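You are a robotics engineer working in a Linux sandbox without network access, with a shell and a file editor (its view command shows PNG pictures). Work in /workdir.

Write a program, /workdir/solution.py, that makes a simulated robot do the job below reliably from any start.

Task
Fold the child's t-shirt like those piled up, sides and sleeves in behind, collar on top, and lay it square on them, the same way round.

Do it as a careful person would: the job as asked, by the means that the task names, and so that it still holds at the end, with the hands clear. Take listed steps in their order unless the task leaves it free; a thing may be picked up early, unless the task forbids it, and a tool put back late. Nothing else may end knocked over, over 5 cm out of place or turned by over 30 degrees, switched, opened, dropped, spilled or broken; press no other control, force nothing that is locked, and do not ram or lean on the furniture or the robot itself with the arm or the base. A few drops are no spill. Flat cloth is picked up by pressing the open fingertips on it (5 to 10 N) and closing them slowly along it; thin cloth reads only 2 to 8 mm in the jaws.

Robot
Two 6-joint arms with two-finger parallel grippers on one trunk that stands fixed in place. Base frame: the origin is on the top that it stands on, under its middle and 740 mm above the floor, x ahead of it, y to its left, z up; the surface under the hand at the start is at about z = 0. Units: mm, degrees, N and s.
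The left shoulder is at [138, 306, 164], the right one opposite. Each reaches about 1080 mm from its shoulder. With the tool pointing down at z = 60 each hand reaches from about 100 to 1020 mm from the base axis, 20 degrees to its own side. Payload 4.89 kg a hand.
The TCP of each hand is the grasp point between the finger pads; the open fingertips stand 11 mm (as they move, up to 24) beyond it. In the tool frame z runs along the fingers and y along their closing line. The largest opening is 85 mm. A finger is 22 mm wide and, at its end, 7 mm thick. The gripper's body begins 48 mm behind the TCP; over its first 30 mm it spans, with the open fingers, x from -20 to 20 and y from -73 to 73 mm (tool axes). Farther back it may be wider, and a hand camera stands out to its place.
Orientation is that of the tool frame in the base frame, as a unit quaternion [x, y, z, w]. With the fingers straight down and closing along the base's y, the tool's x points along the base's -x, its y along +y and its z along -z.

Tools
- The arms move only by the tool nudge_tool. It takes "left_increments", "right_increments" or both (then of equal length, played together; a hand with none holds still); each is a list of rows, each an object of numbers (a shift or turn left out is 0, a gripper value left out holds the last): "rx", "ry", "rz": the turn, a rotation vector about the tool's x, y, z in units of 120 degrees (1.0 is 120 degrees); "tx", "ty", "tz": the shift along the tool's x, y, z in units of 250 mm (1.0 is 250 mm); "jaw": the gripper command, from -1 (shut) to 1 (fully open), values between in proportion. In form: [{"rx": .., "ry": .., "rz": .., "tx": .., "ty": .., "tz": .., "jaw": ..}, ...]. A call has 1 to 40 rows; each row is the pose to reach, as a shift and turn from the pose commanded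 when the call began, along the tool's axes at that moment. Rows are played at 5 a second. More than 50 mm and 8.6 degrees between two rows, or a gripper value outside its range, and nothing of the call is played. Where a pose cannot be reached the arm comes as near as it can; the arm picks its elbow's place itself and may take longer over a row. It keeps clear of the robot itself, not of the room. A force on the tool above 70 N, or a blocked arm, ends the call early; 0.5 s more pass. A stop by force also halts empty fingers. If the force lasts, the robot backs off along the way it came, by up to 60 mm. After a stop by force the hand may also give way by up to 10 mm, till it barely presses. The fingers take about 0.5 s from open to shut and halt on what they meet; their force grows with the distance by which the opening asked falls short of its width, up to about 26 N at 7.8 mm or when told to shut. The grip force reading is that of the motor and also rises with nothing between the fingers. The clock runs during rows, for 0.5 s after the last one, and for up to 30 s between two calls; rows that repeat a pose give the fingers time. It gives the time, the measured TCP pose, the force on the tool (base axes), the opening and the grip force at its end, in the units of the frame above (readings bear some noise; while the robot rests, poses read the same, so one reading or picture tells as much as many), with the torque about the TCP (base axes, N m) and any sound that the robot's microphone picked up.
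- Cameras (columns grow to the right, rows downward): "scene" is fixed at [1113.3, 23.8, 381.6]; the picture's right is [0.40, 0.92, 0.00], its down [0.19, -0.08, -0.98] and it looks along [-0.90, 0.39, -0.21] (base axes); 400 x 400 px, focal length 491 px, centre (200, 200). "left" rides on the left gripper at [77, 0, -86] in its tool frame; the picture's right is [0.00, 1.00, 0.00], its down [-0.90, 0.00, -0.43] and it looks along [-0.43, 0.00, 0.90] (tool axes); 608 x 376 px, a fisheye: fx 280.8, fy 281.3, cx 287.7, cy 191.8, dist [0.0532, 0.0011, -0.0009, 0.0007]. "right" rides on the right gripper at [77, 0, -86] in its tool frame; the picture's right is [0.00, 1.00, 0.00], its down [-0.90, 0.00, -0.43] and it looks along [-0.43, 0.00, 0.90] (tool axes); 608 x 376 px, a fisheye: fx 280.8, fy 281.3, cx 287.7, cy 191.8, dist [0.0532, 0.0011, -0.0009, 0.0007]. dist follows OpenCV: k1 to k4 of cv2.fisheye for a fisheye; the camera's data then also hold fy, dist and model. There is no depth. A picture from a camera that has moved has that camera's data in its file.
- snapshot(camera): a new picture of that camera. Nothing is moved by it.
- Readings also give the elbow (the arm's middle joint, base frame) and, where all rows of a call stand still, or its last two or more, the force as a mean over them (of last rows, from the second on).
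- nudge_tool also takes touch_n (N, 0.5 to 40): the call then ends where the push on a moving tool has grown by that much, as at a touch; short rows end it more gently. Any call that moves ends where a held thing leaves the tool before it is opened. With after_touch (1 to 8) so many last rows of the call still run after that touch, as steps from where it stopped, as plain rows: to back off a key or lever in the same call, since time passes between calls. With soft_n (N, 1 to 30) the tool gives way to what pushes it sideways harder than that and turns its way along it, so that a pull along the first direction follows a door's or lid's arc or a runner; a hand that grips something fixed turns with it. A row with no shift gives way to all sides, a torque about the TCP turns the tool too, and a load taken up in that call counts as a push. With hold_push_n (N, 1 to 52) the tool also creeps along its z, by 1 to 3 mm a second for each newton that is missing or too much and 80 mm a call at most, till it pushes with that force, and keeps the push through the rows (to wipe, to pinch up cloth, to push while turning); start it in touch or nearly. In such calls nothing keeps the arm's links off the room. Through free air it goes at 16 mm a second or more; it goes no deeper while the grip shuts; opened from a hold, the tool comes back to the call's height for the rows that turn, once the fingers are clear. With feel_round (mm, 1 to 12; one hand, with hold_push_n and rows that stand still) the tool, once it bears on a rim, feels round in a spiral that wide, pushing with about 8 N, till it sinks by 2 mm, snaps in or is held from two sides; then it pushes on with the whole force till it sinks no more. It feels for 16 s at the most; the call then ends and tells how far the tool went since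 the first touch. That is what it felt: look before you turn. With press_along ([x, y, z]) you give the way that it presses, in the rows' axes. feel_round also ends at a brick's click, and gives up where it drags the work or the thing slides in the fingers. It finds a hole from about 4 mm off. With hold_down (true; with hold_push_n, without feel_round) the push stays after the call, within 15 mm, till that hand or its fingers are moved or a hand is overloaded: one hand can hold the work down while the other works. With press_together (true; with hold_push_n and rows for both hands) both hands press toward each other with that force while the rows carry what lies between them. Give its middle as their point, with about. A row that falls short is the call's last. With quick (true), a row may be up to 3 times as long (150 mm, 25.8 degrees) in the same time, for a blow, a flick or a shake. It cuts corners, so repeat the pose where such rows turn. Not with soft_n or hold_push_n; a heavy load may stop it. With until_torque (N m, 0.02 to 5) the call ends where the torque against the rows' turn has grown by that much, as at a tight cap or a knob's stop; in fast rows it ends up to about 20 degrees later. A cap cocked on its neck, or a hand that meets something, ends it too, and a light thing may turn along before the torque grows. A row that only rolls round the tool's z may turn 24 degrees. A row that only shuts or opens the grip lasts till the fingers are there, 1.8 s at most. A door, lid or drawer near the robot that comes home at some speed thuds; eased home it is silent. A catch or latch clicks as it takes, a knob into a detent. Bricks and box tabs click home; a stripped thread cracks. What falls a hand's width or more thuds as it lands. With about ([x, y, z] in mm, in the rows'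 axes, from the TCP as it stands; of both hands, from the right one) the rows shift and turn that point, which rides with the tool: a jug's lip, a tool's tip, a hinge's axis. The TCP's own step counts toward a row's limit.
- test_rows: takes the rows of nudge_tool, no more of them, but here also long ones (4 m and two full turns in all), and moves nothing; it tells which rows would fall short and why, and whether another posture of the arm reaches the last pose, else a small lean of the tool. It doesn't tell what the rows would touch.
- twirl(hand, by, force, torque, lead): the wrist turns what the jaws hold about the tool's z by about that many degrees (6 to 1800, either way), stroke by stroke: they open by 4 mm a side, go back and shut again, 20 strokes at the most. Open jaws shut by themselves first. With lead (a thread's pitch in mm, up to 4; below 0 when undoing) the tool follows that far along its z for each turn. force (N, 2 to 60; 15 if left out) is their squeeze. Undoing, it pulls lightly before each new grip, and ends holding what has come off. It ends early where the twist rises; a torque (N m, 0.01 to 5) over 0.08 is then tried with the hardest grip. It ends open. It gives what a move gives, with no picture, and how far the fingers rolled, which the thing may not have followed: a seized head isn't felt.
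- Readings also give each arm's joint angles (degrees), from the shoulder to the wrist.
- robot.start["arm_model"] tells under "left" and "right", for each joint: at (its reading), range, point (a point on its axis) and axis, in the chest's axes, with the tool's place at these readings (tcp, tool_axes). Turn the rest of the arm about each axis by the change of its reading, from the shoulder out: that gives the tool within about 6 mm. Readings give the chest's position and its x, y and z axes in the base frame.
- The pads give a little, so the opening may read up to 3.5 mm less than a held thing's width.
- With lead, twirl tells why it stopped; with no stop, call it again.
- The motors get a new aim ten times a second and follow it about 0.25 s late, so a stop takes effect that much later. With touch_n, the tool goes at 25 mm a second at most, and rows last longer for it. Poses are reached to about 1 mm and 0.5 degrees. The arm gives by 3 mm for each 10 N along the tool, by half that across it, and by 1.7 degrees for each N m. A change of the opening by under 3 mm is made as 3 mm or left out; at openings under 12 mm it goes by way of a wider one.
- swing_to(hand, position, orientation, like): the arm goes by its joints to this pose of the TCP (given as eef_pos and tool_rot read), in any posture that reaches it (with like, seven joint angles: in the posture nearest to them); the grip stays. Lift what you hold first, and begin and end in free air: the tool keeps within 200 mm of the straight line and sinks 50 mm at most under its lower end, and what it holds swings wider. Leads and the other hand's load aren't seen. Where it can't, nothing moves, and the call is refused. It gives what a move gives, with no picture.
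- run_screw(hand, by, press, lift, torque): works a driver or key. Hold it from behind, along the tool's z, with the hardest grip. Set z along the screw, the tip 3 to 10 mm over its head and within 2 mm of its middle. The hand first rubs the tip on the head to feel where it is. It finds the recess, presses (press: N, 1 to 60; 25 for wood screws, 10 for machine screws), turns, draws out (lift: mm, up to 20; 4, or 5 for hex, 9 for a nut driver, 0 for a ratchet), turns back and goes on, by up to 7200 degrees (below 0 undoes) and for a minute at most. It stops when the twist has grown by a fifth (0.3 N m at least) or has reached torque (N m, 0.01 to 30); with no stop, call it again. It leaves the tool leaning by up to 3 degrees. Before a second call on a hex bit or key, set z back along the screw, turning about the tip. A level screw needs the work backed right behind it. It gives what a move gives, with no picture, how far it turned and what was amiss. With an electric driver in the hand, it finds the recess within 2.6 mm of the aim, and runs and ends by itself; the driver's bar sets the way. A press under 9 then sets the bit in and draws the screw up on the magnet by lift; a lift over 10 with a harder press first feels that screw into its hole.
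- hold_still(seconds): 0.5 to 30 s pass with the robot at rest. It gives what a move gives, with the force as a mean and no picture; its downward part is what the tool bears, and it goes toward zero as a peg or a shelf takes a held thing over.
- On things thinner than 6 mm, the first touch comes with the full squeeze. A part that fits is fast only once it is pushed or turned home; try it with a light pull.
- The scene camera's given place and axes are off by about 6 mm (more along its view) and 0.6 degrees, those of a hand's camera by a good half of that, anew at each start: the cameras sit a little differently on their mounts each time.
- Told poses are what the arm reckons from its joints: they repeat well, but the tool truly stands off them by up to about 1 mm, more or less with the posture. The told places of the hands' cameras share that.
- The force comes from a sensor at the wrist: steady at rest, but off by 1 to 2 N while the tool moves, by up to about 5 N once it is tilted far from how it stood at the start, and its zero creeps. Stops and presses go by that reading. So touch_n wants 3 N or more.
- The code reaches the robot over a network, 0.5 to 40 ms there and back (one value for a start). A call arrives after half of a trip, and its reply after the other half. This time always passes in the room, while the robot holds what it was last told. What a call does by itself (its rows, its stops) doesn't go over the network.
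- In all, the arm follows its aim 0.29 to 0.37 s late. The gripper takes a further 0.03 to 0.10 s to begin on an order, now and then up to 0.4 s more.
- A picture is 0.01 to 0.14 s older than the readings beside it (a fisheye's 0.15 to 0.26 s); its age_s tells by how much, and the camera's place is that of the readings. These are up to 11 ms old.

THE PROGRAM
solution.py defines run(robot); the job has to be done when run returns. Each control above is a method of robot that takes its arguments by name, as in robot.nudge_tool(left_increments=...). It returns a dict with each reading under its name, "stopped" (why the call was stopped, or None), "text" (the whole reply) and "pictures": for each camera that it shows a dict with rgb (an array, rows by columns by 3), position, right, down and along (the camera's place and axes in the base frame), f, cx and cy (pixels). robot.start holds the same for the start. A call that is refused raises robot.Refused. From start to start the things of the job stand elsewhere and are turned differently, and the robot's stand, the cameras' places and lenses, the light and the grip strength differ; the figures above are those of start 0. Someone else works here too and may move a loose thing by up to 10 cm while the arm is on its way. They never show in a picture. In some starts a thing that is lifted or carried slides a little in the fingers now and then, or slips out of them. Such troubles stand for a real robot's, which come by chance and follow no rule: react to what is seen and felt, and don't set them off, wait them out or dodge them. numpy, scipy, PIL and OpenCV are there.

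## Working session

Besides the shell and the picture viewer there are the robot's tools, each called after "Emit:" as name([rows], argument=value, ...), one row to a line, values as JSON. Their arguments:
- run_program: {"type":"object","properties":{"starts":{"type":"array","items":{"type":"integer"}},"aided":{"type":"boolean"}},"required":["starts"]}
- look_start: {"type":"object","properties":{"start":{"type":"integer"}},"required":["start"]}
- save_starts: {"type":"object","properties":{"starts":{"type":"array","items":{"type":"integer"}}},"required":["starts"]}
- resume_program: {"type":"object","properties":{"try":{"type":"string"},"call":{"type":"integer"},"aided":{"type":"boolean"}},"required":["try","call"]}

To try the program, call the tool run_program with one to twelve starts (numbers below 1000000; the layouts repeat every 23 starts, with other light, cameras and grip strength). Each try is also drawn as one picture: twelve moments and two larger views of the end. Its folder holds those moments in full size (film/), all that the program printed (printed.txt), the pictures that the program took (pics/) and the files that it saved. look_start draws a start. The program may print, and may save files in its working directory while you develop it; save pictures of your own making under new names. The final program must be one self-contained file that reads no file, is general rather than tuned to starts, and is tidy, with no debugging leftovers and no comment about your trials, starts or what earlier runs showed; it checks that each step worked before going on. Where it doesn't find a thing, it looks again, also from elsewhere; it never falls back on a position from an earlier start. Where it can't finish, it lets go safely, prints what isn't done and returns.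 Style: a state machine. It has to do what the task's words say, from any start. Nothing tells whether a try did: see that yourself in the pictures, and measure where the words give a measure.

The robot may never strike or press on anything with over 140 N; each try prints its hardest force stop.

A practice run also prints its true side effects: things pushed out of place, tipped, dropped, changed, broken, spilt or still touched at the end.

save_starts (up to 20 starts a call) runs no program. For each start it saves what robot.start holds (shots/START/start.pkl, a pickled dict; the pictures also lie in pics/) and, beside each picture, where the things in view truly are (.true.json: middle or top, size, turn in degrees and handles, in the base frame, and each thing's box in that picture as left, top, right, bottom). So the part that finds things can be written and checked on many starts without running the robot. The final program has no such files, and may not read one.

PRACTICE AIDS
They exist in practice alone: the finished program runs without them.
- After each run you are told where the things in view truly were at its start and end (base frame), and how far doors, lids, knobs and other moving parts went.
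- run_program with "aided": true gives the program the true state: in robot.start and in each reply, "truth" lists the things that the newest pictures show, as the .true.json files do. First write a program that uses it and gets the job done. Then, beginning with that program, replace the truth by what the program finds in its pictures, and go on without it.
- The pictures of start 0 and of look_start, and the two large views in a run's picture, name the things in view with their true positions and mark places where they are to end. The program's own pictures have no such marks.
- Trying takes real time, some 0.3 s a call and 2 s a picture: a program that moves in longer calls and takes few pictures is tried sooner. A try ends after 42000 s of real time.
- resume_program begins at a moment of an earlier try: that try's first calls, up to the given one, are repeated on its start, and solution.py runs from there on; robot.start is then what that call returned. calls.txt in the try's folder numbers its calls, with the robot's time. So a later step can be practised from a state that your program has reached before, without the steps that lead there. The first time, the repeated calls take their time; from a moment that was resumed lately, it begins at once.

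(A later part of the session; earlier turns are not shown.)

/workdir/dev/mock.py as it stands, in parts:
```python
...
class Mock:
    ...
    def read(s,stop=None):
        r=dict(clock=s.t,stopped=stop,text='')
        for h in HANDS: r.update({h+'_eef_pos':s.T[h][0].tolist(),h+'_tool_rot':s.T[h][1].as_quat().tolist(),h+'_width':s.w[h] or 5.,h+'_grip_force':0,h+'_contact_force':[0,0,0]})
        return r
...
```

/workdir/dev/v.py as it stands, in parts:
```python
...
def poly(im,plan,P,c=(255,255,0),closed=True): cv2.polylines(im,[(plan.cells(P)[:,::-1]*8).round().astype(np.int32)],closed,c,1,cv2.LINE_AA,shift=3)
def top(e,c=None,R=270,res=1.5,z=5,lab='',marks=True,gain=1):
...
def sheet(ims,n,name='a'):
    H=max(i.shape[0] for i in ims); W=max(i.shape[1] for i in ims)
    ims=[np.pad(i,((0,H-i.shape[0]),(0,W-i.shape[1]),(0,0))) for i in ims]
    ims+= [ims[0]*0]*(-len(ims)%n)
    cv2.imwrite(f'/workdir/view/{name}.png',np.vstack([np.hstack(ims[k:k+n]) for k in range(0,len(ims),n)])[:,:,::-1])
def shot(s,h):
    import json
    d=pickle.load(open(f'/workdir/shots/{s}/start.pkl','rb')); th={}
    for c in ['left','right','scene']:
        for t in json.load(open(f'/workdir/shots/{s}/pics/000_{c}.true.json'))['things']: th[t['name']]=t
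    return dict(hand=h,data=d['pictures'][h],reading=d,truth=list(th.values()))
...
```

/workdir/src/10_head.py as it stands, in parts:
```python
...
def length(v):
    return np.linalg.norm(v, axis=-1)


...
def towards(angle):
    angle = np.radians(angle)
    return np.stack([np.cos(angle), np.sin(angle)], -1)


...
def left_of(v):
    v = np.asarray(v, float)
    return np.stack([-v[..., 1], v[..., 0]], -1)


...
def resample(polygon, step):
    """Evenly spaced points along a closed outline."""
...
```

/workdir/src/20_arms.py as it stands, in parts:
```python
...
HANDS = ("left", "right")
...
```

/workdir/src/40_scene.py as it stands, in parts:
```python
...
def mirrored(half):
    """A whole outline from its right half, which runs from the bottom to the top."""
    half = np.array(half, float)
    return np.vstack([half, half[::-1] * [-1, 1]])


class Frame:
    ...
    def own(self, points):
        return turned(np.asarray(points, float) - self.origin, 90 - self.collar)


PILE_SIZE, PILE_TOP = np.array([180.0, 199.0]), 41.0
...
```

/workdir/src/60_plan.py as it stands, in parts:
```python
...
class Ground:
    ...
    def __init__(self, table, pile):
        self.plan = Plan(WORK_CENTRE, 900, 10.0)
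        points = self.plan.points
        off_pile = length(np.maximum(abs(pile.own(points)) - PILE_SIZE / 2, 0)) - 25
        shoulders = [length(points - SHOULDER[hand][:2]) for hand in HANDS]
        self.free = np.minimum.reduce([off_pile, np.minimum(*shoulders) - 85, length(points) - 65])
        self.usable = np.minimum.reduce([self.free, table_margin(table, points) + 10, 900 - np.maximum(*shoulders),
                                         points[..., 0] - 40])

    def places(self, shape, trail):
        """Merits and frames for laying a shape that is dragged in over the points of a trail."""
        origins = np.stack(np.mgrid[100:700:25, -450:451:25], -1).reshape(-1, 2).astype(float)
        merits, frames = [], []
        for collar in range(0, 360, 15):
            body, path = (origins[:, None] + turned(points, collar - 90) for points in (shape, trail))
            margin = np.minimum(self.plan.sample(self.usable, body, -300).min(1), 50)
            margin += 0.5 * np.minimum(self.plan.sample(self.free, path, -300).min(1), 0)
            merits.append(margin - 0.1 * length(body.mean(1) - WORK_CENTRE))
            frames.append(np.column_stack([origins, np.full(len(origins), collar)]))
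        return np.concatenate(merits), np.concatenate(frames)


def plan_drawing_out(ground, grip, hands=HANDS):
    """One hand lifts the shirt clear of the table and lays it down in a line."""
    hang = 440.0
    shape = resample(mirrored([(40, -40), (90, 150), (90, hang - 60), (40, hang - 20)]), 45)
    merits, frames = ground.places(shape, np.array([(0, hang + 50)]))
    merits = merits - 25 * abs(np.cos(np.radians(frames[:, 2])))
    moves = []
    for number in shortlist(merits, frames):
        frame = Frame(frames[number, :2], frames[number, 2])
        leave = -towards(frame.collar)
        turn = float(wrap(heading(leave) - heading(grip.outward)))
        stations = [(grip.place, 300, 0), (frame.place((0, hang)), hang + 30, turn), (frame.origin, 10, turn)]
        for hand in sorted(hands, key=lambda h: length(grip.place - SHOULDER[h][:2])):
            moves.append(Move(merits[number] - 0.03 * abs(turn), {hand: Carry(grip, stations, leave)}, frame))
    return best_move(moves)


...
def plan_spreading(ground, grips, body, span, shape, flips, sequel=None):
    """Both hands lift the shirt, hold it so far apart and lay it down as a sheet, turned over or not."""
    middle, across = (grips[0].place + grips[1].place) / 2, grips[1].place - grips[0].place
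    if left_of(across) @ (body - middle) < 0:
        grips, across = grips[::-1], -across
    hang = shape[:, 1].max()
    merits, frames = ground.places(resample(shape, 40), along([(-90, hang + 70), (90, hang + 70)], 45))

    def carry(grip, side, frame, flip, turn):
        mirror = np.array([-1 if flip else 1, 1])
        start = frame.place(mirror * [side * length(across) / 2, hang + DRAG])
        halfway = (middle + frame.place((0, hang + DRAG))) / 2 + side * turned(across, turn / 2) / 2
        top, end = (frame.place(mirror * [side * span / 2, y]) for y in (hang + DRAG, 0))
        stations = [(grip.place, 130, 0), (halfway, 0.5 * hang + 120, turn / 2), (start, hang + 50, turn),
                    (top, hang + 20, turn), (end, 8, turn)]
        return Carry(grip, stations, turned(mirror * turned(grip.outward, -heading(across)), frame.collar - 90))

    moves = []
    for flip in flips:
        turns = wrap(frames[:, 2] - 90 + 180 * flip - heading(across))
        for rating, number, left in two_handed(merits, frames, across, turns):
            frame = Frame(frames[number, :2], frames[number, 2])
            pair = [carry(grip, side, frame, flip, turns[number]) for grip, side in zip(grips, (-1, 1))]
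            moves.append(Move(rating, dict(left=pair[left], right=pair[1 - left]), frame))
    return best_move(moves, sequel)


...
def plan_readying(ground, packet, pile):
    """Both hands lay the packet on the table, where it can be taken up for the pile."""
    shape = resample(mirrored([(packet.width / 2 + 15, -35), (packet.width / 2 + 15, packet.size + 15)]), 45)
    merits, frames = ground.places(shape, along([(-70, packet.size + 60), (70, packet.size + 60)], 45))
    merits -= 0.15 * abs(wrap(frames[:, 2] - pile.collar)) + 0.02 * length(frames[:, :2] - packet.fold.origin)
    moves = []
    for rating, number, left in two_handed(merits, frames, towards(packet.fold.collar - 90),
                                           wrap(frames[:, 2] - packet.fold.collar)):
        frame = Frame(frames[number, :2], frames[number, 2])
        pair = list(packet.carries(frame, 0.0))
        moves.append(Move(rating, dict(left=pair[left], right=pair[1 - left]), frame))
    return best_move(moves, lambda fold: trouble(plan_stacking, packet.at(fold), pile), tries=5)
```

```bash
cd /workdir; cat src/80_job.py; cat dev/hooks.py
```

```text
# ---------------------------------------------------------------- the job

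WAIST_LINE = 181.0
MOST_MOVES, MOST_STEPS = 45, 220


class Job:
    """The state machine: each state does one step and returns the next state."""

    def __init__(self, robot):
        self.hands = Hands(robot)
        self.table, self.pile, self.where = [], None, WORK_CENTRE
        self.sight = self.kite = self.tips = self.hem = self.cuffs = self.sheet = self.box = None
        self.tucked, self.halved = [], False
        self.ends, self.history = [], []
        self.failures = collections.Counter()
        self.state, self.missing = self.survey, "the shirt is not folded and on the pile"

    def run(self):
        for _ in range(MOST_STEPS):
            try:
                self.state = self.state()
            except Setback as setback:
                print("%s: %s" % (self.state.__name__, setback))
                self.failures[self.state.__name__] += 3 if isinstance(setback, NoRoom) else 1
                self.state = self.recover
            if self.state is None:
                break
        print("not done: " + self.missing if self.missing else "done: the shirt lies folded on the pile")

    # ------------------------------------------------------------ looking

    def look(self, place, height, attempt=0):
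        """A picture from above a place; each further attempt is from elsewhere."""
        views = []
        for yaw, back in itertools.product((0, -40, 40, -90, 90), (15, 90)):
            for hand in sorted(HANDS, key=lambda h: length(place - SHOULDER[h][:2])):
                goals = {OTHER[hand]: parked(OTHER[hand]),
                         hand: pose(place - back * towards(yaw), height, yaw, 10 * towards(yaw))}
                if len(views) <= attempt and room(goals, OPEN) > ROOMY:
                    views.append((hand, goals))
        if not views:
            raise Setback("no hand can look at the place")
        hand, goals = views[attempt % len(views)]
        self.hands.travel(goals, {hand: OPEN})
        return self.hands.picture(hand)

    def follow_pile(self, picture, least_shift):
        """Take the pile's place from a picture if that shows it well; returns whether it does."""
        for frame, match in find_piles(Sight(picture, self.pile.origin, 260, PILE_TOP - 5)):
            shift = length(frame.origin - self.pile.origin)
            if match > 0.7 and shift < 140:
                if shift >= least_shift:
                    self.pile = frame
                return True
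        return False

    def pile_mask(self, sight):
        box = self.pile.place(mirrored([PILE_SIZE / [2, -2] + [6, -4], PILE_SIZE / 2 + [6, 2]]))
        corners = sight.behind(np.vstack([at_height(box, 0.0), at_height(box, PILE_TOP)]))
        return sight.plan.fill(cv2.convexHull(corners.astype(np.float32))[:, 0])

    def shirt_in(self, picture, centre, half, z=5.0):
        """What a picture shows of the shirt alone, or None."""
        sight = Sight(picture, centre, half, z)
        on_table = table_margin(self.table, sight.plan.points) > -60
        parts = patches(opened(sight.cloth & on_table & ~self.pile_mask(sight), 1), 1000)
        if not parts:
            return None
        sight.keep(parts[0])
        return sight

    def see_shirt(self):
        """Look until the whole shirt is in view from nearly straight above."""
        attempt = 0
        for _ in range(7):
            picture = self.look(self.where, 480, attempt)
            self.follow_pile(picture, 15)
            sight = self.shirt_in(picture, self.where, 420)
            if sight:
                rim = sight.plan.outline(sight.cloth)
                centre = (rim.min(0) + rim.max(0)) / 2
                shift, self.where = length(centre - self.where), centre
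                if shift < 110 and np.mean(~sight.shows(rim)) <= 0.01 + 0.03 * attempt:
                    return sight
            if not sight or shift < 50:
                attempt += 1
        return None

    def survey(self):
        """Find the table's edges, the pile and the shirt."""
        hands = self.hands
        pictures = []
        for yaw in (0, 45, -30):
            goals = {h: pose((330, 230 * SIDE[h]), 520, yaw * SIDE[h], 8 * towards(yaw * SIDE[h])) for h in HANDS}
            if not pictures and hands.reading is hands.robot.start:
                widths = {h: hands.width(h) for h in HANDS}
                pictures += [Picture(hands.reading["pictures"][h], h, hands.aim, widths) for h in HANDS]
            hands.travel(goals, dict.fromkeys(HANDS, OPEN))
            pictures += [hands.picture(h) for h in HANDS]
            piles = [pile for p in pictures for pile in find_piles(Sight(p, (450, 0), 800, PILE_TOP - 5))]
            if piles:
                self.pile = max(piles, key=lambda pile: pile[1])[0]
                self.table = find_table(pictures, np.array([SHOULDER[h][:2] for h in HANDS] + [self.pile.origin]))
                sights = [s for s in (self.shirt_in(p, (450, 0), 800, 30.0) for p in pictures[-2:]) if s]
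                if sights:
                    sight = max(sights, key=lambda s: s.cloth.sum())
                    self.where = sight.plan.points[sight.cloth].mean(0)
                    return self.examine
        self.missing = "the pile or the shirt was not found"
        return None

    def examine(self):
        """Look at the shirt and choose the most advanced step that it is ready for."""
        if len(self.history) >= MOST_MOVES:
            return None
        self.sight = self.see_shirt()
        if self.sight is None:
            return self.survey
        self.kite = next(iter(self.sight.kites()), None)
        for step in itertools.chain(self.folding_steps(), self.spreading_steps()):
            if self.failures[step.__name__] < 3 and self.history[-2:] != [step.__name__] * 2:
                return step
        return self.draw_out

    def folding_steps(self):
        if self.kite and self.halved:
            self.box = Box(self.sight, self.kite)
            if self.box.is_neat():
                yield from (self.stack, self.turn_packet)
        elif self.kite:
            self.sheet = Sheet(self.sight, self.kite, self.tucked)
            if self.sheet.is_smooth():
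                yield self.tuck_side if len(self.tucked) < 2 else self.fold_in_half

    def spreading_steps(self):
        sight, self.tucked, self.halved = self.sight, [], False
        self.tips = find_tips(sight)
        self.hem = find_hem(sight, self.tips, self.kite)
        frame = Frame(self.kite.place(-SHIRT_KITE), self.kite.collar) if self.kite else self.hem
        self.cuffs = frame and find_cuffs(sight, frame)
        if self.hem and self.kite:
            yield self.spread_by_hem
        if self.cuffs:
            yield self.spread_by_cuffs
        if self.hem:
            yield self.spread_by_hem
        if len(self.ends) == 1:
            yield self.spread_by_ends
        if len(self.ends) == 2:
            yield self.spread_by_corner

    # ------------------------------------------------------------ taking hold and laying down

    def take(self, move, height=None, least=THINNEST):
        """Pinch the cloth for a move, if it still lies as it was seen."""
        height = TUNE["z"] if height is None else height
        self.hands.hover(move.carries)
        hand, carry = next(iter(move.carries.items()))
        near = Sight(self.hands.picture(hand), carry.grip.place, 180, self.sight.z)
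        rim = self.sight.plan.outline(self.sight.cloth)
        rim = rim[(length(rim - carry.grip.place) < 80) & near.shows(rim)]
        self.miss = np.percentile(abs(near.depth_at(rim)), 70) if len(rim) > 10 else 0
        if self.miss > 20:
            self.ends = []
            raise Setback("the shirt is no longer where it was seen")
        self.hands.pinch(move.carries, height - 0.7 * self.failures[self.state.__name__])
        self.hands.check_grips(move.carries, least)
        self.ends = []
        self.history.append(self.state.__name__)

    def lay(self, move, first, shift, middle):
        """Go through the last key poses of a move and let go; the cloth's middle is so far from the hands."""
        self.where = move.frame.place((0, middle))
        self.hands.follow(move.carries, first, shift=shift)
        self.ends = [self.hands.aim[hand][:2] for hand in move.carries]
        self.hands.let_go(move.carries)
        self.failures.clear()
        if max(length(carry.keys[-1, 4:]) for carry in move.carries.values()) > 15:
            self.hands.move({hand: carry.keys[-2:-1] for hand, carry in move.carries.items()})

    def ground(self):
        return Ground(self.table, self.pile)

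    def body(self):
        return self.sight.plan.points[self.sight.cloth].mean(0)

    # ------------------------------------------------------------ spreading the shirt out

    def draw_out(self):
        """Take a corner in one hand and lay the shirt down in a line from it."""
        tip = self.tips[self.failures["draw_out"] // 2 % len(self.tips)]
        move = plan_drawing_out(self.ground(), Grip.at_tip(tip))
        self.take(move)
        self.hands.follow(move.carries, 1, -1)
        self.lay(move, -1, 40, 190)
        return self.examine

    def spread(self, tips, span, shape, flips, sequel=None):
        """Take two tips, draw the cloth taut between them in the air and lay it down as a sheet."""
        move = plan_spreading(self.ground(), [Grip.at_tip(tip) for tip in tips], self.body(), span, shape, flips, sequel)
        self.take(move)
        self.hands.follow(move.carries, 1, -2)
        left, right = (move.carries[hand] for hand in HANDS)
        across = unit(left.keys[-1, :2] - right.keys[-1, :2])
        for carry in (left, right):
            carry.keys[-2, 2] = carry.keys[-3, 2]
        if self.hands.follow(move.carries, -2, -1, shift=10, touch_n=3):
            spare = span - length(self.hands.aim["left"][:2] - self.hands.aim["right"][:2]) + 8
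            left.keys[-2:, :2] -= across * spare / 2
            right.keys[-2:, :2] += across * spare / 2
        for carry in (left, right):
            carry.keys[-2, 2] -= 30
        self.lay(move, -2, 35, (shape[:, 1].min() + shape[:, 1].max()) / 2)
        return self.examine

    def spread_by_ends(self):
        """Take the end that the shirt was drawn out by, and the end farthest from it."""
        held = farthest_tip(self.sight, self.ends[0], 80, unit(self.ends[0] - self.body()))
        if held is None:
            return self.draw_out
        far = max(self.tips, key=lambda tip: length(tip.place - held.place) - 5 * tip.flaw)
        span = max(length(far.place - held.place) - 20, 400)
        return self.spread([held, far], span, mirrored([(span / 2 + 30, -25), (140, 260)]), (False, True))

    def spread_by_corner(self):
        """Take a corner that has come to lie open, and the farther of the ends that were held last."""
        first, second = self.ends
        free = [tip for tip in self.tips if abs(left_of(unit(second - first)) @ (tip.place - first)) > 110]
        if not free:
            return self.draw_out
        if length(free[0].place - first) < length(free[0].place - second):
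            first, second = second, first
        held = farthest_tip(self.sight, first, 80, unit(first - second))
        if held is None:
            return self.draw_out
        self.cuffs = [held, free[0]]
        return self.spread_by_cuffs()

    def spread_by_cuffs(self):
        """Take both sleeves and let the body fall open below them; turn it over unless its front is up."""
        span = length(self.cuffs[0].place - self.cuffs[1].place)
        shape = mirrored([(60, -75), (span / 2 + 10, -20), (span / 2 + 10, 60), (150, 90), (150, 300)])
        return self.spread(self.cuffs, span, shape, (self.kite is None,))

    def spread_by_hem(self):
        """Take both corners of the hem and lay the shirt out flat, where the arms have room to fold it."""
        tips = []
        for side in (-1, 1):
            way = self.hem.place(unit([side, -1])) - self.hem.origin
            tips.append(farthest_tip(self.sight, self.hem.place(side * HEM_CORNER), 70, way))
            tips[-1].outward = way
        face_down = self.kite is None and self.hem.own(self.sight.plan.points[self.sight.cloth])[:, 1].max() > 325

        def sequel(frame):
            shirt = Frame(frame.place((0, -27)), frame.collar)
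            waist = Frame(shirt.place((0, WAIST_LINE)), shirt.collar)
            halving = either_way(*Packet(waist, 2 * FOLD_LINE, PILE_SIZE[1], RIDGE).carries(waist, 0.0))
            return 0.7 * (sum(trouble(plan_tucking, shirt, side) for side in (-1, 1)) + trouble(best_move, halving))

        return self.spread(tips, length(tips[0].place - tips[1].place) - 25, SHIRT - [0, 27], (face_down,), sequel)

    # ------------------------------------------------------------ folding

    def tuck_side(self):
        """Fold one side and its sleeve in behind."""
        side = -self.tucked[0] if self.tucked else 1
        move = plan_tucking(self.sheet.frame, side)
        self.take(move, least=2.2)
        self.hands.follow(move.carries, 1, 2, shift=30)
        self.lay(move, 2, 25, 190)
        self.tucked.append(side)
        return self.examine

    def carry(self, packet, move, height):
        self.take(move, height, 4.0)
        self.hands.follow(move.carries, 1, -1, shift=35)
        self.lay(move, -1, 25, packet.size / 2)
        self.halved, self.ends = True, []

    def fold_in_half(self):
        """Lift the strip by its waist and lay it down with the hem half below."""
        strip = Box(self.sight, self.kite)
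        line = strip.length - (SHIRT[:, 1].max() - WAIST_LINE)
        packet = Packet(Frame(strip.frame.place((0, line)), strip.frame.collar), strip.width, strip.length - line, RIDGE)
        self.carry(packet, plan_readying(self.ground(), packet, self.pile), TUNE["zh"])
        return self.examine

    def turn_packet(self):
        """Lay the folded shirt down afresh, so that the arms have room to take it to the pile."""
        packet = Packet(self.box.frame, self.box.width, self.box.length, FOLD_BITE)
        self.carry(packet, plan_readying(self.ground(), packet, self.pile), TUNE["zs"])
        return self.examine

    def stack(self):
        """Measure the pile from above and lay the folded shirt on it."""
        if not any(self.follow_pile(self.look(self.pile.origin, 330, attempt), 0) for attempt in range(3)):
            return self.survey
        packet = Packet(self.box.frame, self.box.width, self.box.length, FOLD_BITE)
        self.carry(packet, plan_stacking(packet, self.pile), TUNE["zs"])
        return self.check

    def check(self):
        self.look(self.pile.origin, 330)
        self.hands.travel({h: parked(h) for h in HANDS})
        self.missing = None
        return None

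    # ------------------------------------------------------------ after a setback

    def recover(self):
        """Put down whatever the hands still hold, without dropping it."""
        hands = self.hands
        holding = [h for h in HANDS if hands.holds(h) and hands.aim[h][2] > 90]
        opening = [h for h in HANDS if h not in holding[:1] and (hands.shut[h] or hands.aim[h][2] < 90)]
        if opening:
            self.where = np.mean([hands.aim[h][:2] for h in opening], 0)
            hands.play({h: hands.aim[h] + np.outer([1, 2, 3, 25, 50], [0, 0, 1, 0, 0, 0]) for h in opening},
                       dict.fromkeys(opening, PINCH_WIDTH))
        if holding:
            hand, now = holding[0], hands.aim[holding[0]]
            hands.travel({OTHER[hand]: parked(OTHER[hand])})
            move = plan_drawing_out(self.ground(), Grip(now[:2], towards(now[3] + 90)), [hand])
            move.carries[hand].keys[1, 2] = max(now[2], 400)
            hands.follow(move.carries, 1, -1)
            self.lay(move, -1, 40, 190)
        return self.examine


def run(robot):
    Job(robot).run()

# ================================================================ development hooks
import os, pickle, time, traceback
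T0 = time.time()
LOG = []; STATE = ['']
def dlog(*a):
    with open("dev.txt", "a") as f: print(*a, file=f)
def start_no(): return int(os.getcwd().split("start")[-1].split("_")[0])
def tee(truth):
    for t in truth or []:
        if t["name"] == "small t-shirt": return t
class Spy:
    def __init__(s, robot):
        s.r = robot; s.start = robot.start; s.Refused = robot.Refused; s.n = 0; s.last = robot.start; s.truth = robot.start.get("truth")
    def __getattr__(s, name):
        def f(**kw):
            r = getattr(s.r, name)(**kw); s.n += 1
            if name == "snapshot":
                s.truth = r.get("truth"); t = tee(s.truth)
                LOG.append(dict(call=s.n, hand=kw["camera"], data=dict(r["pictures"][kw["camera"]]), truth=s.truth, reading={k: v for k, v in s.last.items() if k not in ("pictures", "arm_model", "text")}))
                dlog(s.n, "snap#%d" % (len(LOG) - 1), kw["camera"], t and (t["own_corners"], t["neck"], t["lies_open"], t["top_z"]))
                LOG[-1]["state"] = STATE[0]; f_ = open("log.pkl", "ab"); pickle.dump(LOG[-1], f_); f_.close(); LOG[-1] = None
            elif name == "test_rows": pass
            else:
                s.last = r
                rows = max([len(v) for k, v in kw.items() if k.endswith("increments")] + [0])
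                dlog(s.n, "t=%.1f real=%.0f rows=%d" % (r["clock"], time.time() - T0, rows), *["|%s %s w%.1f g%.0f F%s" % (h[0], [round(v) for v in r[h + "_eef_pos"]], r[h + "_width"], r[h + "_grip_force"], r[h + "_contact_force"]) for h in HANDS], (r["stopped"] or "")[:90])
            return r
        return f

STATES = "survey examine draw_out spread_by_ends spread_by_corner spread_by_cuffs spread_by_hem tuck_side fold_in_half turn_packet stack check lift_off recover".split()
def dev_run(robot, limit=220, peek=(), setup=None):
    import functools
    robot = Spy(robot); J = Job(robot); trail = []
    for name in STATES:
        if not hasattr(J, name): continue
        def wrapped(f, name):
            @functools.wraps(f)
            def w():
                if robot.last["clock"] > limit and name not in ("examine", "check", "stack"): trail.append("TIMEOUT"); return None
                STATE[0] = name; dlog("== " + name); t0 = time.process_time()
                if name != "examine": trail.append(name.replace("spread_by_", "").replace("_side", ""))
                try: r = f()
                except Setback as e: dlog("SETBACK", e); raise
                if name == "survey": dlog("pile", J.pile and (J.pile.origin.round(), round(J.pile.collar)), [(round(heading(n)), o) for n, o in J.table], J.where)
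                dlog("cpu %.1f" % (time.process_time() - t0))
                return r
            return w
        setattr(J, name, wrapped(getattr(J, name), name))
    J.state = J.survey
    take0, lay0 = J.take, J.lay
    def take(move, *a, **k):
        dlog("move", round(move.merit), move.frame.origin.round(), round(move.frame.collar), {h: (c.grip.place.round().tolist(), c.keys[0, 3:].round().tolist(), c.keys[-1].round().tolist(), c.stroke) for h, c in move.carries.items()})
        try: take0(move, *a, **k)
        finally: dlog("miss", getattr(J, "miss", None))
    def lay(move, *a, **k):
        if STATE[0] in peek: robot.snapshot(camera="scene")
        lay0(move, *a, **k)
    J.take, J.lay = take, lay
    for cls in (Sheet, Box):
        def init(s, *a, f=cls.__init__):
            f(s, *a); dlog(type(s).__name__, {k: np.round(v, 0).tolist() if k != "frame" else (v.origin.round().tolist(), round(v.collar, 1)) for k, v in vars(s).items() if k != "sleeves_out"}, getattr(s, "sleeves_out", ""))
        cls.__init__ = init
    if setup: setup(J)
    try: J.run()
    except Exception: dlog(traceback.format_exc()); print(traceback.format_exc()[-400:])
    robot.snapshot(camera="scene")
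    print(" ".join(trail), "t=%.0f" % robot.last["clock"])
```

```bash
cd /workdir; cat dev/mock.py dev/film.py dev/v.py dev/reach.py; ls runs | tail -30
```

```text
import sys,glob,os,json,pickle,time
sys.path.insert(0,'/workdir/dev')
from v import *
class Mock:
    class Refused(Exception): pass
    def __init__(s,n):
        d=pickle.load(open(f'/workdir/shots/{n}/start.pkl','rb')); e=shot(n,'left')
        s.T={h:(np.array(d[h+'_eef_pos'],float),Rotation.from_quat(d[h+'_tool_rot'])) for h in HANDS}; s.w=dict.fromkeys(HANDS,85.); s.t=0; s.minroom=99
        p=[t for t in e['truth'] if t['name'].startswith('folded')]
        s.pile=Frame(p[0]['centre'][:2],p[0]['yaw']+90) if p else Frame((696,309),126)
        P=[pic(shot(n,h)) for h in HANDS]; s.table=find_table(P,np.array([(60,420),(60,-420),s.pile.origin]))
        if n in (11,13): s.table=[(towards(45),468),(towards(-45),476)]
        if n==2: s.table=[(towards(45),860),(towards(-45),476)]
        c=np.array(tee(e['truth'])['centre'][:2]); k=np.array(tee(e['truth'])['own_corners'][3][:2]); F=Frame(c,heading(k-c))
        s.poly=F.place([(0,115),(70,45),(100,-20),(60,-90),(-40,-100),(-100,-30),(-70,45)]); s.kite=None
        s.cam=d['pictures']['left']; s.start=s.read(); s.start['pictures']={h:s.shot(h) for h in HANDS}
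    def read(s,stop=None):
        r=dict(clock=s.t,stopped=stop,text='')
        for h in HANDS: r.update({h+'_eef_pos':s.T[h][0].tolist(),h+'_tool_rot':s.T[h][1].as_quat().tolist(),h+'_width':s.w[h] or 5.,h+'_grip_force':0,h+'_contact_force':[0,0,0]})
        return r
    def nudge_tool(s,**k):
        n=0; paths={}
        for h in HANDS:
            rows=k.get(h+'_increments')
            if not rows: continue
            assert len(rows)<=40; n=len(rows); p0,r0=s.T[h]; paths[h]=[]
            for row in rows:
                p=p0+r0.apply([250*row.get(a,0) for a in('tx','ty','tz')]); r=r0*Rotation.from_rotvec([120*row.get(a,0) for a in('rx','ry','rz')],degrees=True)
                if length(p-s.T[h][0])>50 or np.degrees((r*s.T[h][1].inv()).magnitude())>8.6: raise s.Refused('step %s %s'%(length(p-s.T[h][0]),np.degrees((r*s.T[h][1].inv()).magnitude())))
                s.T[h]=p,r
                if 'jaw' in row: assert -1<=row['jaw']<=1; s.w[h]=(row['jaw']+1)*42.5
        s.t+=n*.2+.5; return s.read()
    def shot(s,h):
        p,r=s.T[h]; pos=p+r.apply([77,0,-86]); A=r.apply([[0,1,0],[-.9025,0,-.4307],[-.4307,0,.9025]]); c=s.cam
        v,u=np.mgrid[:376,:608]; xy=np.stack([(u-c['cx'])/c['f'],(v-c['cy'])/c['fy']],-1); td=length(xy)+1e-9; th=td.copy()
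        for _ in range(5): th=td/np.polyval([*c['dist'][::-1],1],th**2)
        ray=np.concatenate([xy/td[...,None]*np.sin(th)[...,None],np.cos(th)[...,None]],-1)@A
        def hit(z): return pos[:2]+ray[...,:2]*((z-pos[2])/np.minimum(ray[...,2],-1e-3))[...,None]
        im=np.where((table_margin(s.table,hit(0))>0)[...,None],[150,135,105],[210,190,160]).astype(float); pl=Plan((400,0),900,1.5)
        def paint(P,z,col): im[pl.sample(pl.fill(P),hit(z))>.5]=col
        def kite(F,z): paint(F.place([(0,33),(-30,3),(0,-35)]),z,(215,175,60)); paint(F.place([(0,33),(30,3),(0,-35)]),z,(195,85,70))
        paint(s.poly,4,(50,110,150))
        if s.kite: kite(s.kite,4)
        paint(s.pile.place(PILE_OUTLINE),36,(50,110,150)); kite(Frame(s.pile.place(PILE_KITE),s.pile.collar),36)
        return dict(c,rgb=im.astype(np.uint8),position=pos,right=A[0],down=A[1],along=A[2])
    def snapshot(s,camera): return dict(s.read(),pictures={camera:s.shot(camera)})
def trial(n,facedown=False,verbose=False):
    import functools
    R=Mock(n); J=Job(R); log=[]; cur=[None]; lay0=J.lay; play0=J.hands.play
    def play(rows,*a,**k):
        full={h:rows[h] if h in rows else np.repeat(J.hands.aim[h][None],len(next(iter(rows.values()))),0) for h in HANDS}
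        m=room(full)
        if m<5: log.append('ROOM%.0f'%m+':'+sys._getframe(2).f_code.co_name+'/'+sys._getframe(3).f_code.co_name)
        return play0(rows,*a,**k)
    J.hands.play=play; side=[]; up=[not facedown]
    def lay(move,*a):
        lay0(move,*a); F=move.frame; st=cur[0]; log.append('(%d,%d,%d m%d l%d)'%(*F.origin,F.collar,move.merit,max(length(c.keys[:,4:]).max() for c in move.carries.values()))); R.kite=None
        if st=='draw_out': R.poly=F.place([(0,-38),(60,60),(90,300),(30,420),(-40,330),(-80,200)])
        elif st=='spread_by_ends':
            sg=-1 if facedown else 1
            G=Frame(F.place((sg*-108,-90)),F.collar+sg*-50); P=np.vstack([SHIRT[:14]])*[sg,1]
            a,b=P[0],P[12]; G0=Frame((a+b)/2,heading(b-a)+90); Q=G0.own(P); Q[:,1]*=np.sign(Q[:,1].mean()); R.poly=F.place(Q[:13]-[0,15])
        elif st in('spread_by_corner','spread_by_cuffs'):
            G=Frame(F.place((0,280)),F.collar+180); R.poly=G.place(np.minimum(SHIRT,[999,335])); R.kite=Frame(G.place(SHIRT_KITE),G.collar)
        elif st=='spread_by_hem' or st.startswith('tuck'):
            if st=='spread_by_hem': side.clear(); J.G=Frame(F.place((0,-27)),F.collar)
            else: side.append(int(np.sign(J.G.own(J.ends[0])[0])))
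            r,l=(np.array(TUCKED_HALF if s in side else SHIRT_HALF,float) for s in(1,-1))
            R.poly=J.G.place(np.vstack([r,l[::-1]*[-1,1]])); R.kite=Frame(J.G.place(SHIRT_KITE),J.G.collar)
        elif st in('fold_in_half','turn_packet','stack'):
            G=Frame(F.place((0,-WAIST_LINE)),F.collar); R.poly=G.place(np.maximum(mirrored(TUCKED_HALF),[-999,WAIST_LINE])); R.kite=Frame(G.place(SHIRT_KITE),G.collar)
    J.lay=lay
    for name in 'survey examine draw_out spread_by_ends spread_by_corner spread_by_cuffs spread_by_hem tuck_side fold_in_half turn_packet stack check recover'.split():
        def wr(f,name):
          @functools.wraps(f)
          def w():
            cur[0]=name; t0=time.time()
            if name!='examine': log.append(name.replace('spread_by_','').replace('_side',''))
            if len(log)>50: return None
            r=f(); dt=time.time()-t0
            if dt>6: log.append('%.0fs'%dt)
            return r
          return w
        setattr(J,name,wr(getattr(J,name),name))
    J.state=J.survey
    J.run(); print(n,'t=%.0f'%R.t,' '.join(log),flush=True)
if __name__=='__main__':
    for a in sys.argv[1:]: trial(int(a.rstrip('d')),a.endswith('d'))
from v import *
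import re
def examined(r):
    """(entry, following state) for the last picture of each examine"""
    L=ld(r); out=[]
    for k,e in enumerate(L):
        if e['state'] in('examine','check') and (k+1==len(L) or L[k+1]['state']!=e['state']): out.append((k,e,L[k+1]['state'] if k+1<len(L) else 'end'))
    return out
def strip(r,first=1,last=99,R=290,res=2.9):
    ims=[]
    for k,e,nx in examined(r)[first:last]:
        if truth(e): ims.append(top(e,None,R,res,5,f"{r[9:]}#{k}>{nx.replace('spread_by_','')[:8]}",gain=1.2)[0])
    return ims
if __name__=='__main__':
    b=sys.argv[1]; n=int(sys.argv[2]); ims=[]
    for s in sys.argv[3:]:
        x=strip(f'{b}_start{s}')[:n]; ims+=x+[x[0]*0]*(n-len(x))
    sheet(ims,n)
import sys; sys.path.insert(0,'/workdir')
import glob
exec(''.join(open(f).read() for f in sorted(glob.glob('/workdir/src/*.py'))))
import pickle
def ld(r):
    f=open(f'/workdir/runs/{r}/log.pkl','rb'); L=[]
    while True:
        try: L.append(pickle.load(f))
        except EOFError: break
    return L[0] if isinstance(L[0],list) else L
def tee(truth):
    for t in truth or []:
        if t["name"] == "small t-shirt": return t
class FR:
    def __init__(s,r): s.start=r
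def pic(e):
    if isinstance(e,tuple): e=dict(hand=e[1],data=e[2],reading=e[4])
    a=Arms(FR(e['reading']))
    return Picture(e['data'],e['hand'],a.aim,{h:a.width(h) for h in HANDS})
def truth(e): return tee(e[3] if isinstance(e,tuple) else e['truth'])
def u8(im): return np.clip(im,0,255).astype(np.uint8).copy()
def px(plan,p): return tuple(int(round(v)) for v in plan.cells(np.asarray(p)[:2])[::-1])
def poly(im,plan,P,c=(255,255,0),closed=True): cv2.polylines(im,[(plan.cells(P)[:,::-1]*8).round().astype(np.int32)],closed,c,1,cv2.LINE_AA,shift=3)
def top(e,c=None,R=270,res=1.5,z=5,lab='',marks=True,gain=1):
    t=truth(e); P=pic(e)
    if c is None: c=t['centre']
    pl=Plan(c,R,res); im,ok=pl.project(P,z); im=u8(im*gain*np.where(ok,1,.6)[...,None])
    if t and marks:
        for p,n in zip(t['own_corners']+[t['neck']],['h0','h1','s2','s3','n']):
            u=px(pl,p); cv2.circle(im,u,2,(255,255,0),-1); cv2.putText(im,n,u,0,.4,(255,255,255))
    cv2.putText(im,str(lab),(3,15),0,.5,(255,255,0))
    return im,pl
def sheet(ims,n,name='a'):
    H=max(i.shape[0] for i in ims); W=max(i.shape[1] for i in ims)
    ims=[np.pad(i,((0,H-i.shape[0]),(0,W-i.shape[1]),(0,0))) for i in ims]
    ims+= [ims[0]*0]*(-len(ims)%n)
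    cv2.imwrite(f'/workdir/view/{name}.png',np.vstack([np.hstack(ims[k:k+n]) for k in range(0,len(ims),n)])[:,:,::-1])
def shot(s,h):
    import json
    d=pickle.load(open(f'/workdir/shots/{s}/start.pkl','rb')); th={}
    for c in ['left','right','scene']:
        for t in json.load(open(f'/workdir/shots/{s}/pics/000_{c}.true.json'))['things']: th[t['name']]=t
    return dict(hand=h,data=d['pictures'][h],reading=d,truth=list(th.values()))
def hand_of(e): return e[1] if isinstance(e,tuple) else e['hand']
def sight_of(e,c=None,z=4):
    t=truth(e); c=c if c is not None else t['centre'][:2]
    S=Sight(pic(e),c,340,z); ps=patches(S.cloth,50)
    S.keep(min(ps,key=lambda m:length(S.plan.points[m]-c).min())); return S
def render(S,gain=1.2,lab=''):
    im,ok=S.plan.project(S.picture,S.z); im=u8(im*gain*np.where(ok,1,.6)[...,None])
    cv2.putText(im,str(lab),(3,15),0,.45,(255,255,0)); return im
from v import *
PILES={0:(708,291,42),1:(671,316,55),4:(719,300,37),8:(663,332,46),5:(326,-500,-49),6:(393,-634,-48),9:(401,-604,-46),11:(388,38,25),13:(420,55,46),12:(325,-487,-47),15:(387,-606,-63),17:(281,-496,-54),18:(290,-487,-43),19:(306,-485,-36),20:(396,-601,-50),21:(382,-528,-30),22:(288,-503,-33)}
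LE=np.array([(0,0)]+[r*towards(a) for r in (12,24,36,48,60) for a in range(0,360,20)])
def best(pl,pr,z,yaw,need=10):
    opts={}
    for h,p in (('left',pl),('right',pr)):
        P=np.array([pose(p,z,y,l) for l in LE for y in (wrap(yaw,180),wrap(yaw,180)+180,wrap(yaw,180)-180)])
        s,m=own_room(h,P,20); ok=m>=min(need,m.max())-1e-6
        opts[h]=P[ok],s[ok],m[ok]
    (PL,SL,ML),(PR,SR,MR)=opts['left'],opts['right']
    M=np.array([np.minimum(np.minimum(gap(s[None],SR),MR),m) for s,m in zip(SL,ML)])
    cost=np.maximum(length(PL[:,4:])[:,None],length(PR[:,4:])[None])+0.2*(length(PL[:,4:])[:,None]+length(PR[:,4:])[None])+1000*np.maximum(need-M,0)
    i,j=np.unravel_index(np.argmin(cost),cost.shape)
    return "%3d L%2d/%4d R%2d/%4d"%(M[i,j],length(PL[i,4:]),heading(PL[i,4:]),length(PR[j,4:]),heading(PR[j,4:]))
if __name__=='__main__':
  for s,(x,y,t) in PILES.items():
    F=Frame((x,y),t+90)
    print(s,x,y,t+90)
    for name,a in (('fold',0),('collar',180),('lside',-90),('rside',90)):
        G=Frame(F.origin,F.collar+a); out=[]
        for yy,z in ((100,230),(10,140),(-75,52)):
            p,q=G.place((-65,yy)),G.place((65,yy))
            r=[best(p,q,z,G.collar-90),best(q,p,z,G.collar-90)]
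            out.append(r)
        k=int(min(int(o[1][:o[1].index('L')]) for o in out)>min(int(o[0][:o[0].index('L')]) for o in out))
        print('   %-7s'%name,k,' | '.join(o[k] for o in out))
006_start1
006_start17
006_start18
006_start19
006_start2
006_start22
006_start3
006_start42
006_start45
006_start5
006_start6
007_start3
008_start18
009_start115
009_start116
009_start118
009_start119
009_start120
009_start121
009_start122
009_start123
009_start124
009_start127
009_start132
009_start133
010_start132
011_start132
012_start17
012_start18
012_start19
```

```bash
cd /workdir/dev; export OMP_NUM_THREADS=1; cat b1.py; (timeout 500 python mock.py 11 > m1.txt 2>&1 &) ; timeout 500 python mock.py 13 > m2.txt 2>&1; sleep 5; cat m1.txt m2.txt
```

```text
def run(robot):
    global TWIST
    k = [115, 116, 118, 119, 122, 123, 120, 121, 124, 127, 132, 133].index(start_no())
    TWIST = k % 3 != 2
    if k % 2: TUCK.update(z=-1.5, zh=0.5, zs=1.5)
    if k % 4 >= 2: TUCK.update(height=155., back=1.0, over=4.)
    dlog("variant", TWIST, TUCK)
    dev_run(robot, 190, ("tuck_first_side", "tuck_second_side", "fold_in_half", "stack"))
not done: the shirt is not folded and on the pile
11 t=418 survey draw_out (150,50,-75 m-1 l6) ends (275,-25,30 m-10 l15) corner cuffs (250,-50,30 m9 l0) cuffs (250,-50,30 m11 l0) cuffs (250,-50,30 m11 l0) corner cuffs (450,100,-150 m-18 l33) corner cuffs (250,-50,30 m-7 l11) cuffs (250,-50,30 m11 l0) cuffs (250,-50,30 m11 l0) corner cuffs (450,100,-150 m-18 l33) corner cuffs (250,-50,30 m-7 l11) cuffs (250,-50,30 m11 l0) cuffs (250,-50,30 m11 l0) corner cuffs (450,100,-150 m-18 l33) corner cuffs (250,-50,30 m-7 l11) cuffs (250,-50,30 m11 l0) cuffs (250,-50,30 m11 l0) corner cuffs (450,100,-150 m-18 l33) corner cuffs (250,-50,30 m-7 l11) cuffs (250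,-50,30 m11 l0) cuffs
spread_by_corner: the shirt is no longer where it was seen
spread_by_corner: the shirt is no longer where it was seen
spread_by_corner: the shirt is no longer where it was seen
spread_by_corner: the shirt is no longer where it was seen
spread_by_corner: the shirt is no longer where it was seen
not done: the shirt is not folded and on the pile
13 t=383 survey draw_out (150,75,-75 m4 l2) ends (475,150,-135 m-17 l20) corner cuffs (475,75,-150 m-15 l17) corner cuffs recover draw_out (150,75,-75 m4 l2) ends (475,150,-135 m-17 l20) corner cuffs (475,75,-150 m-15 l17) corner cuffs recover draw_out (150,75,-75 m4 l2) ends (475,150,-135 m-17 l20) corner cuffs (475,75,-150 m-15 l17) corner cuffs recover draw_out (150,75,-75 m4 l2) ends (475,150,-135 m-17 l20) corner cuffs (475,75,-150 m-15 l17) corner cuffs recover draw_out (150,75,-75 m4 l2) ends (475,150,-135 m-17 l20) corner cuffs (475,75,-150 m-15 l17) corner cuffs recover
```

Emit:
look_start(start=11)

```text
clock: 0.0
left_eef_pos: [523.9, 558.3, 266.2]
left_tool_rot: [0.0, 1.0, 0.0, 0.0]
left_contact_force: [0.0, 0.0, 0.0]
left_moment: [0.0, 0.0, 0.0]
left_width: 85.2
left_grip_force: 0.0
left_joint angles: [-32.7, -2.5, 0.0, 104.3, 101.8, 90.0, -32.7]
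left_elbow: [48.0, 404.2, 588.9]
right_eef_pos: [388.1, 15.0, 349.1]
right_tool_rot: [0.0, 1.0, 0.0, 0.0]
right_contact_force: [0.0, 0.0, 0.0]
right_moment: [0.0, 0.0, 0.0]
right_width: 85.2
right_grip_force: 0.1
right_joint angles: [38.7, 4.8, 0.0, 84.6, 89.5, 90.0, 38.7]
right_elbow: [84.0, -391.9, 587.8]
chest position: [0.0, -0.1, 163.9]
chest axes: [[1.0, 0.0, 0.0], [0.0, 1.0, 0.0], [0.0, 0.0, 1.0]]
pictures: runs/013_start11/pics/000_scene.png, runs/013_start11/pics/000_right.png, runs/013_start11/pics/000_left.png
```

View /workdir/runs/013_start11/pics/000_scene.png

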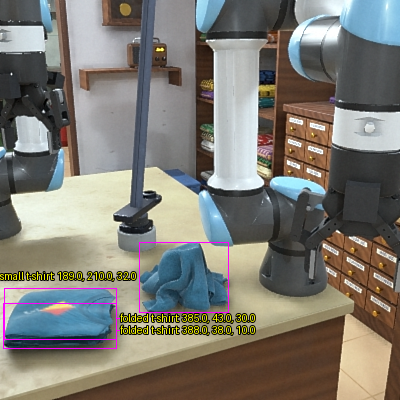

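```bash
cd /workdir/dev; export OMP_NUM_THREADS=1; ls ../runs | grep -E "start(11|13|34|36)$"; cat > t14.py <<'E'
from v import *
ims=[]
for n in (11,13):
    for h in HANDS:
        e=shot(n,h); im,pl=top(e,(400,0),600,2.4,0,f'{n}{h}',marks=False)
        for x in range(0,900,100): poly(im,pl,np.array([(x,-600),(x,600)]),(90,90,90),False)
        for y in range(-600,601,100): poly(im,pl,np.array([(-200,y),(1000,y)]),(90,90,90) if y else (255,0,0),False)
        for nn,o in [(towards(45),468),(towards(-45),476)]: poly(im,pl,np.array([nn*o+600*left_of(nn),nn*o-600*left_of(nn)]),(255,255,0),False)
        ims.append(im)
    print(n,[(t['name'],t['centre'],t.get('yaw')) for t in e['truth']])
sheet(ims,2)
E
rm -f ../view/a.png; python t14.py
```

```text
005_start11
013_start11
11 [('small t-shirt', [189.0, 210.0, 32.0], None), ('folded t-shirt', [388.0, 38.0, 10.0], 25.0)]
13 [('small t-shirt', [208.0, 184.0, 32.0], None), ('folded t-shirt', [420.0, 55.0, 10.0], 46.0)]
```

View /workdir/view/a.png

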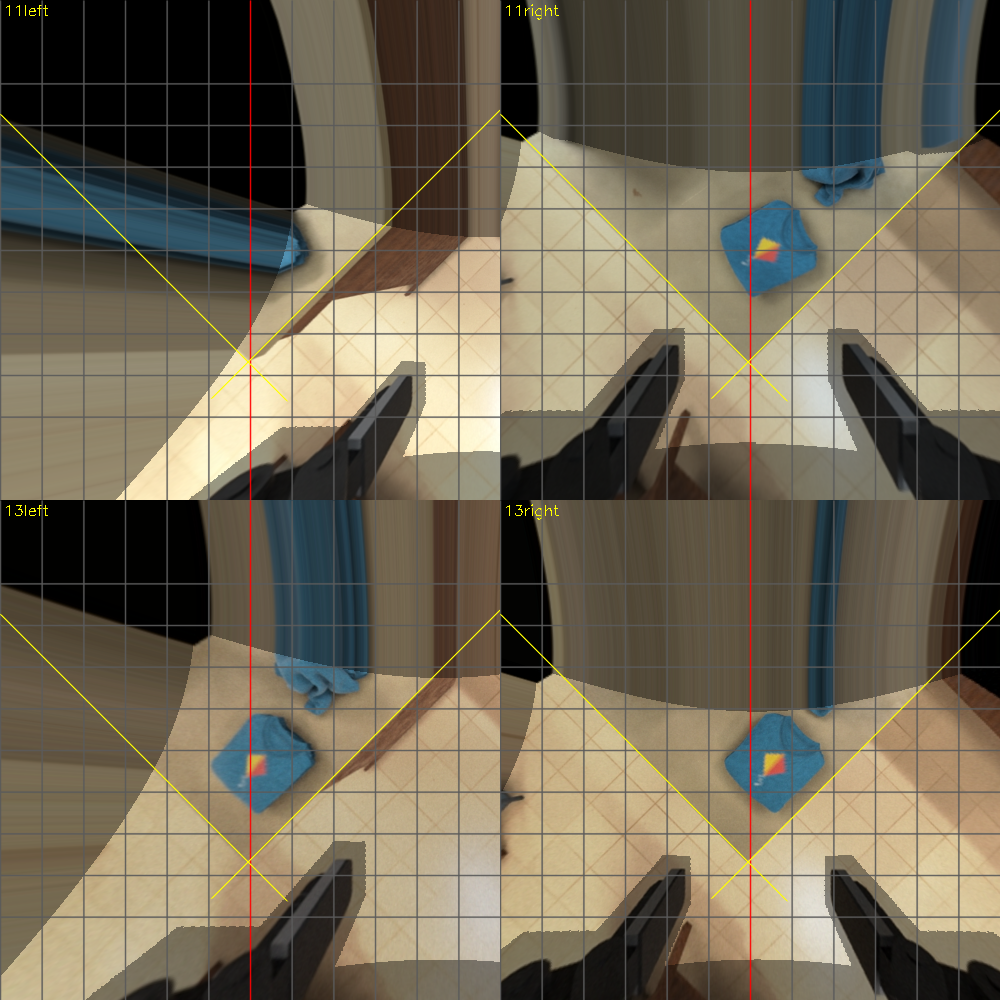

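```bash
cd /workdir; export OMP_NUM_THREADS=1; python - <<'E'
import re
p='src/60_plan.py'; s=open(p).read()
s=s.replace("""        off_pile = length(np.maximum(abs(pile.own(points)) - PILE_SIZE / 2, 0)) - 25
""","""        beyond = abs(pile.own(points)) - PILE_SIZE / 2
        off_pile = length(np.maximum(beyond, 0)) + 3 * np.minimum(beyond.max(-1), 0) - 25
""")
s=s.replace('''        """Merits and frames for laying a shape that is dragged in over the points of a trail."""
        origins''','''        """Merits and frames for laying an outline that is dragged in over the points of a trail."""
        shape = resample(shape, 40)
        shape = np.vstack([shape, (shape[::3] + shape.mean(0)) / 2])
        origins''')
s=s.replace("shape = resample(mirrored([(40, -40), (90, 150), (90, hang - 60), (40, hang - 20)]), 45)","shape = mirrored([(40, -40), (90, 150), (90, hang - 60), (40, hang - 20)])")
s=s.replace("ground.places(resample(shape, 40), along","ground.places(shape, along")
s=s.replace("shape = resample(mirrored([(packet.width / 2 + 15, -35), (packet.width / 2 + 15, packet.size + 15)]), 45)","shape = mirrored([(packet.width / 2 + 15, -35), (packet.width / 2 + 15, packet.size + 15)])")
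open(p,'w').write(s)
E
cd dev; (timeout 500 python mock.py 11 > m1.txt 2>&1 &) ; timeout 500 python mock.py 13 > m2.txt 2>&1; sleep 15; cat m1.txt m2.txt
```

```text
done: the shirt lies folded on the pile
13 t=189 survey draw_out (150,75,-75 m6 l2) ends (275,25,-180 m-75 l12) 16s corner cuffs (400,-250,135 m-87 l14) 9s 9s hem ROOM2:follow/spread (150,-75,-45 m-51 l28) tuck (131,-55,-45 m0 l0) tuck (131,-55,-45 m0 l1) fold_in_half (175,-125,-30 m-26 l4) 14s stack (492,-15,135 m-14 l17) check
```

```bash
cd /workdir/dev; sleep 45; cat m1.txt
```

```text
(no output)
```

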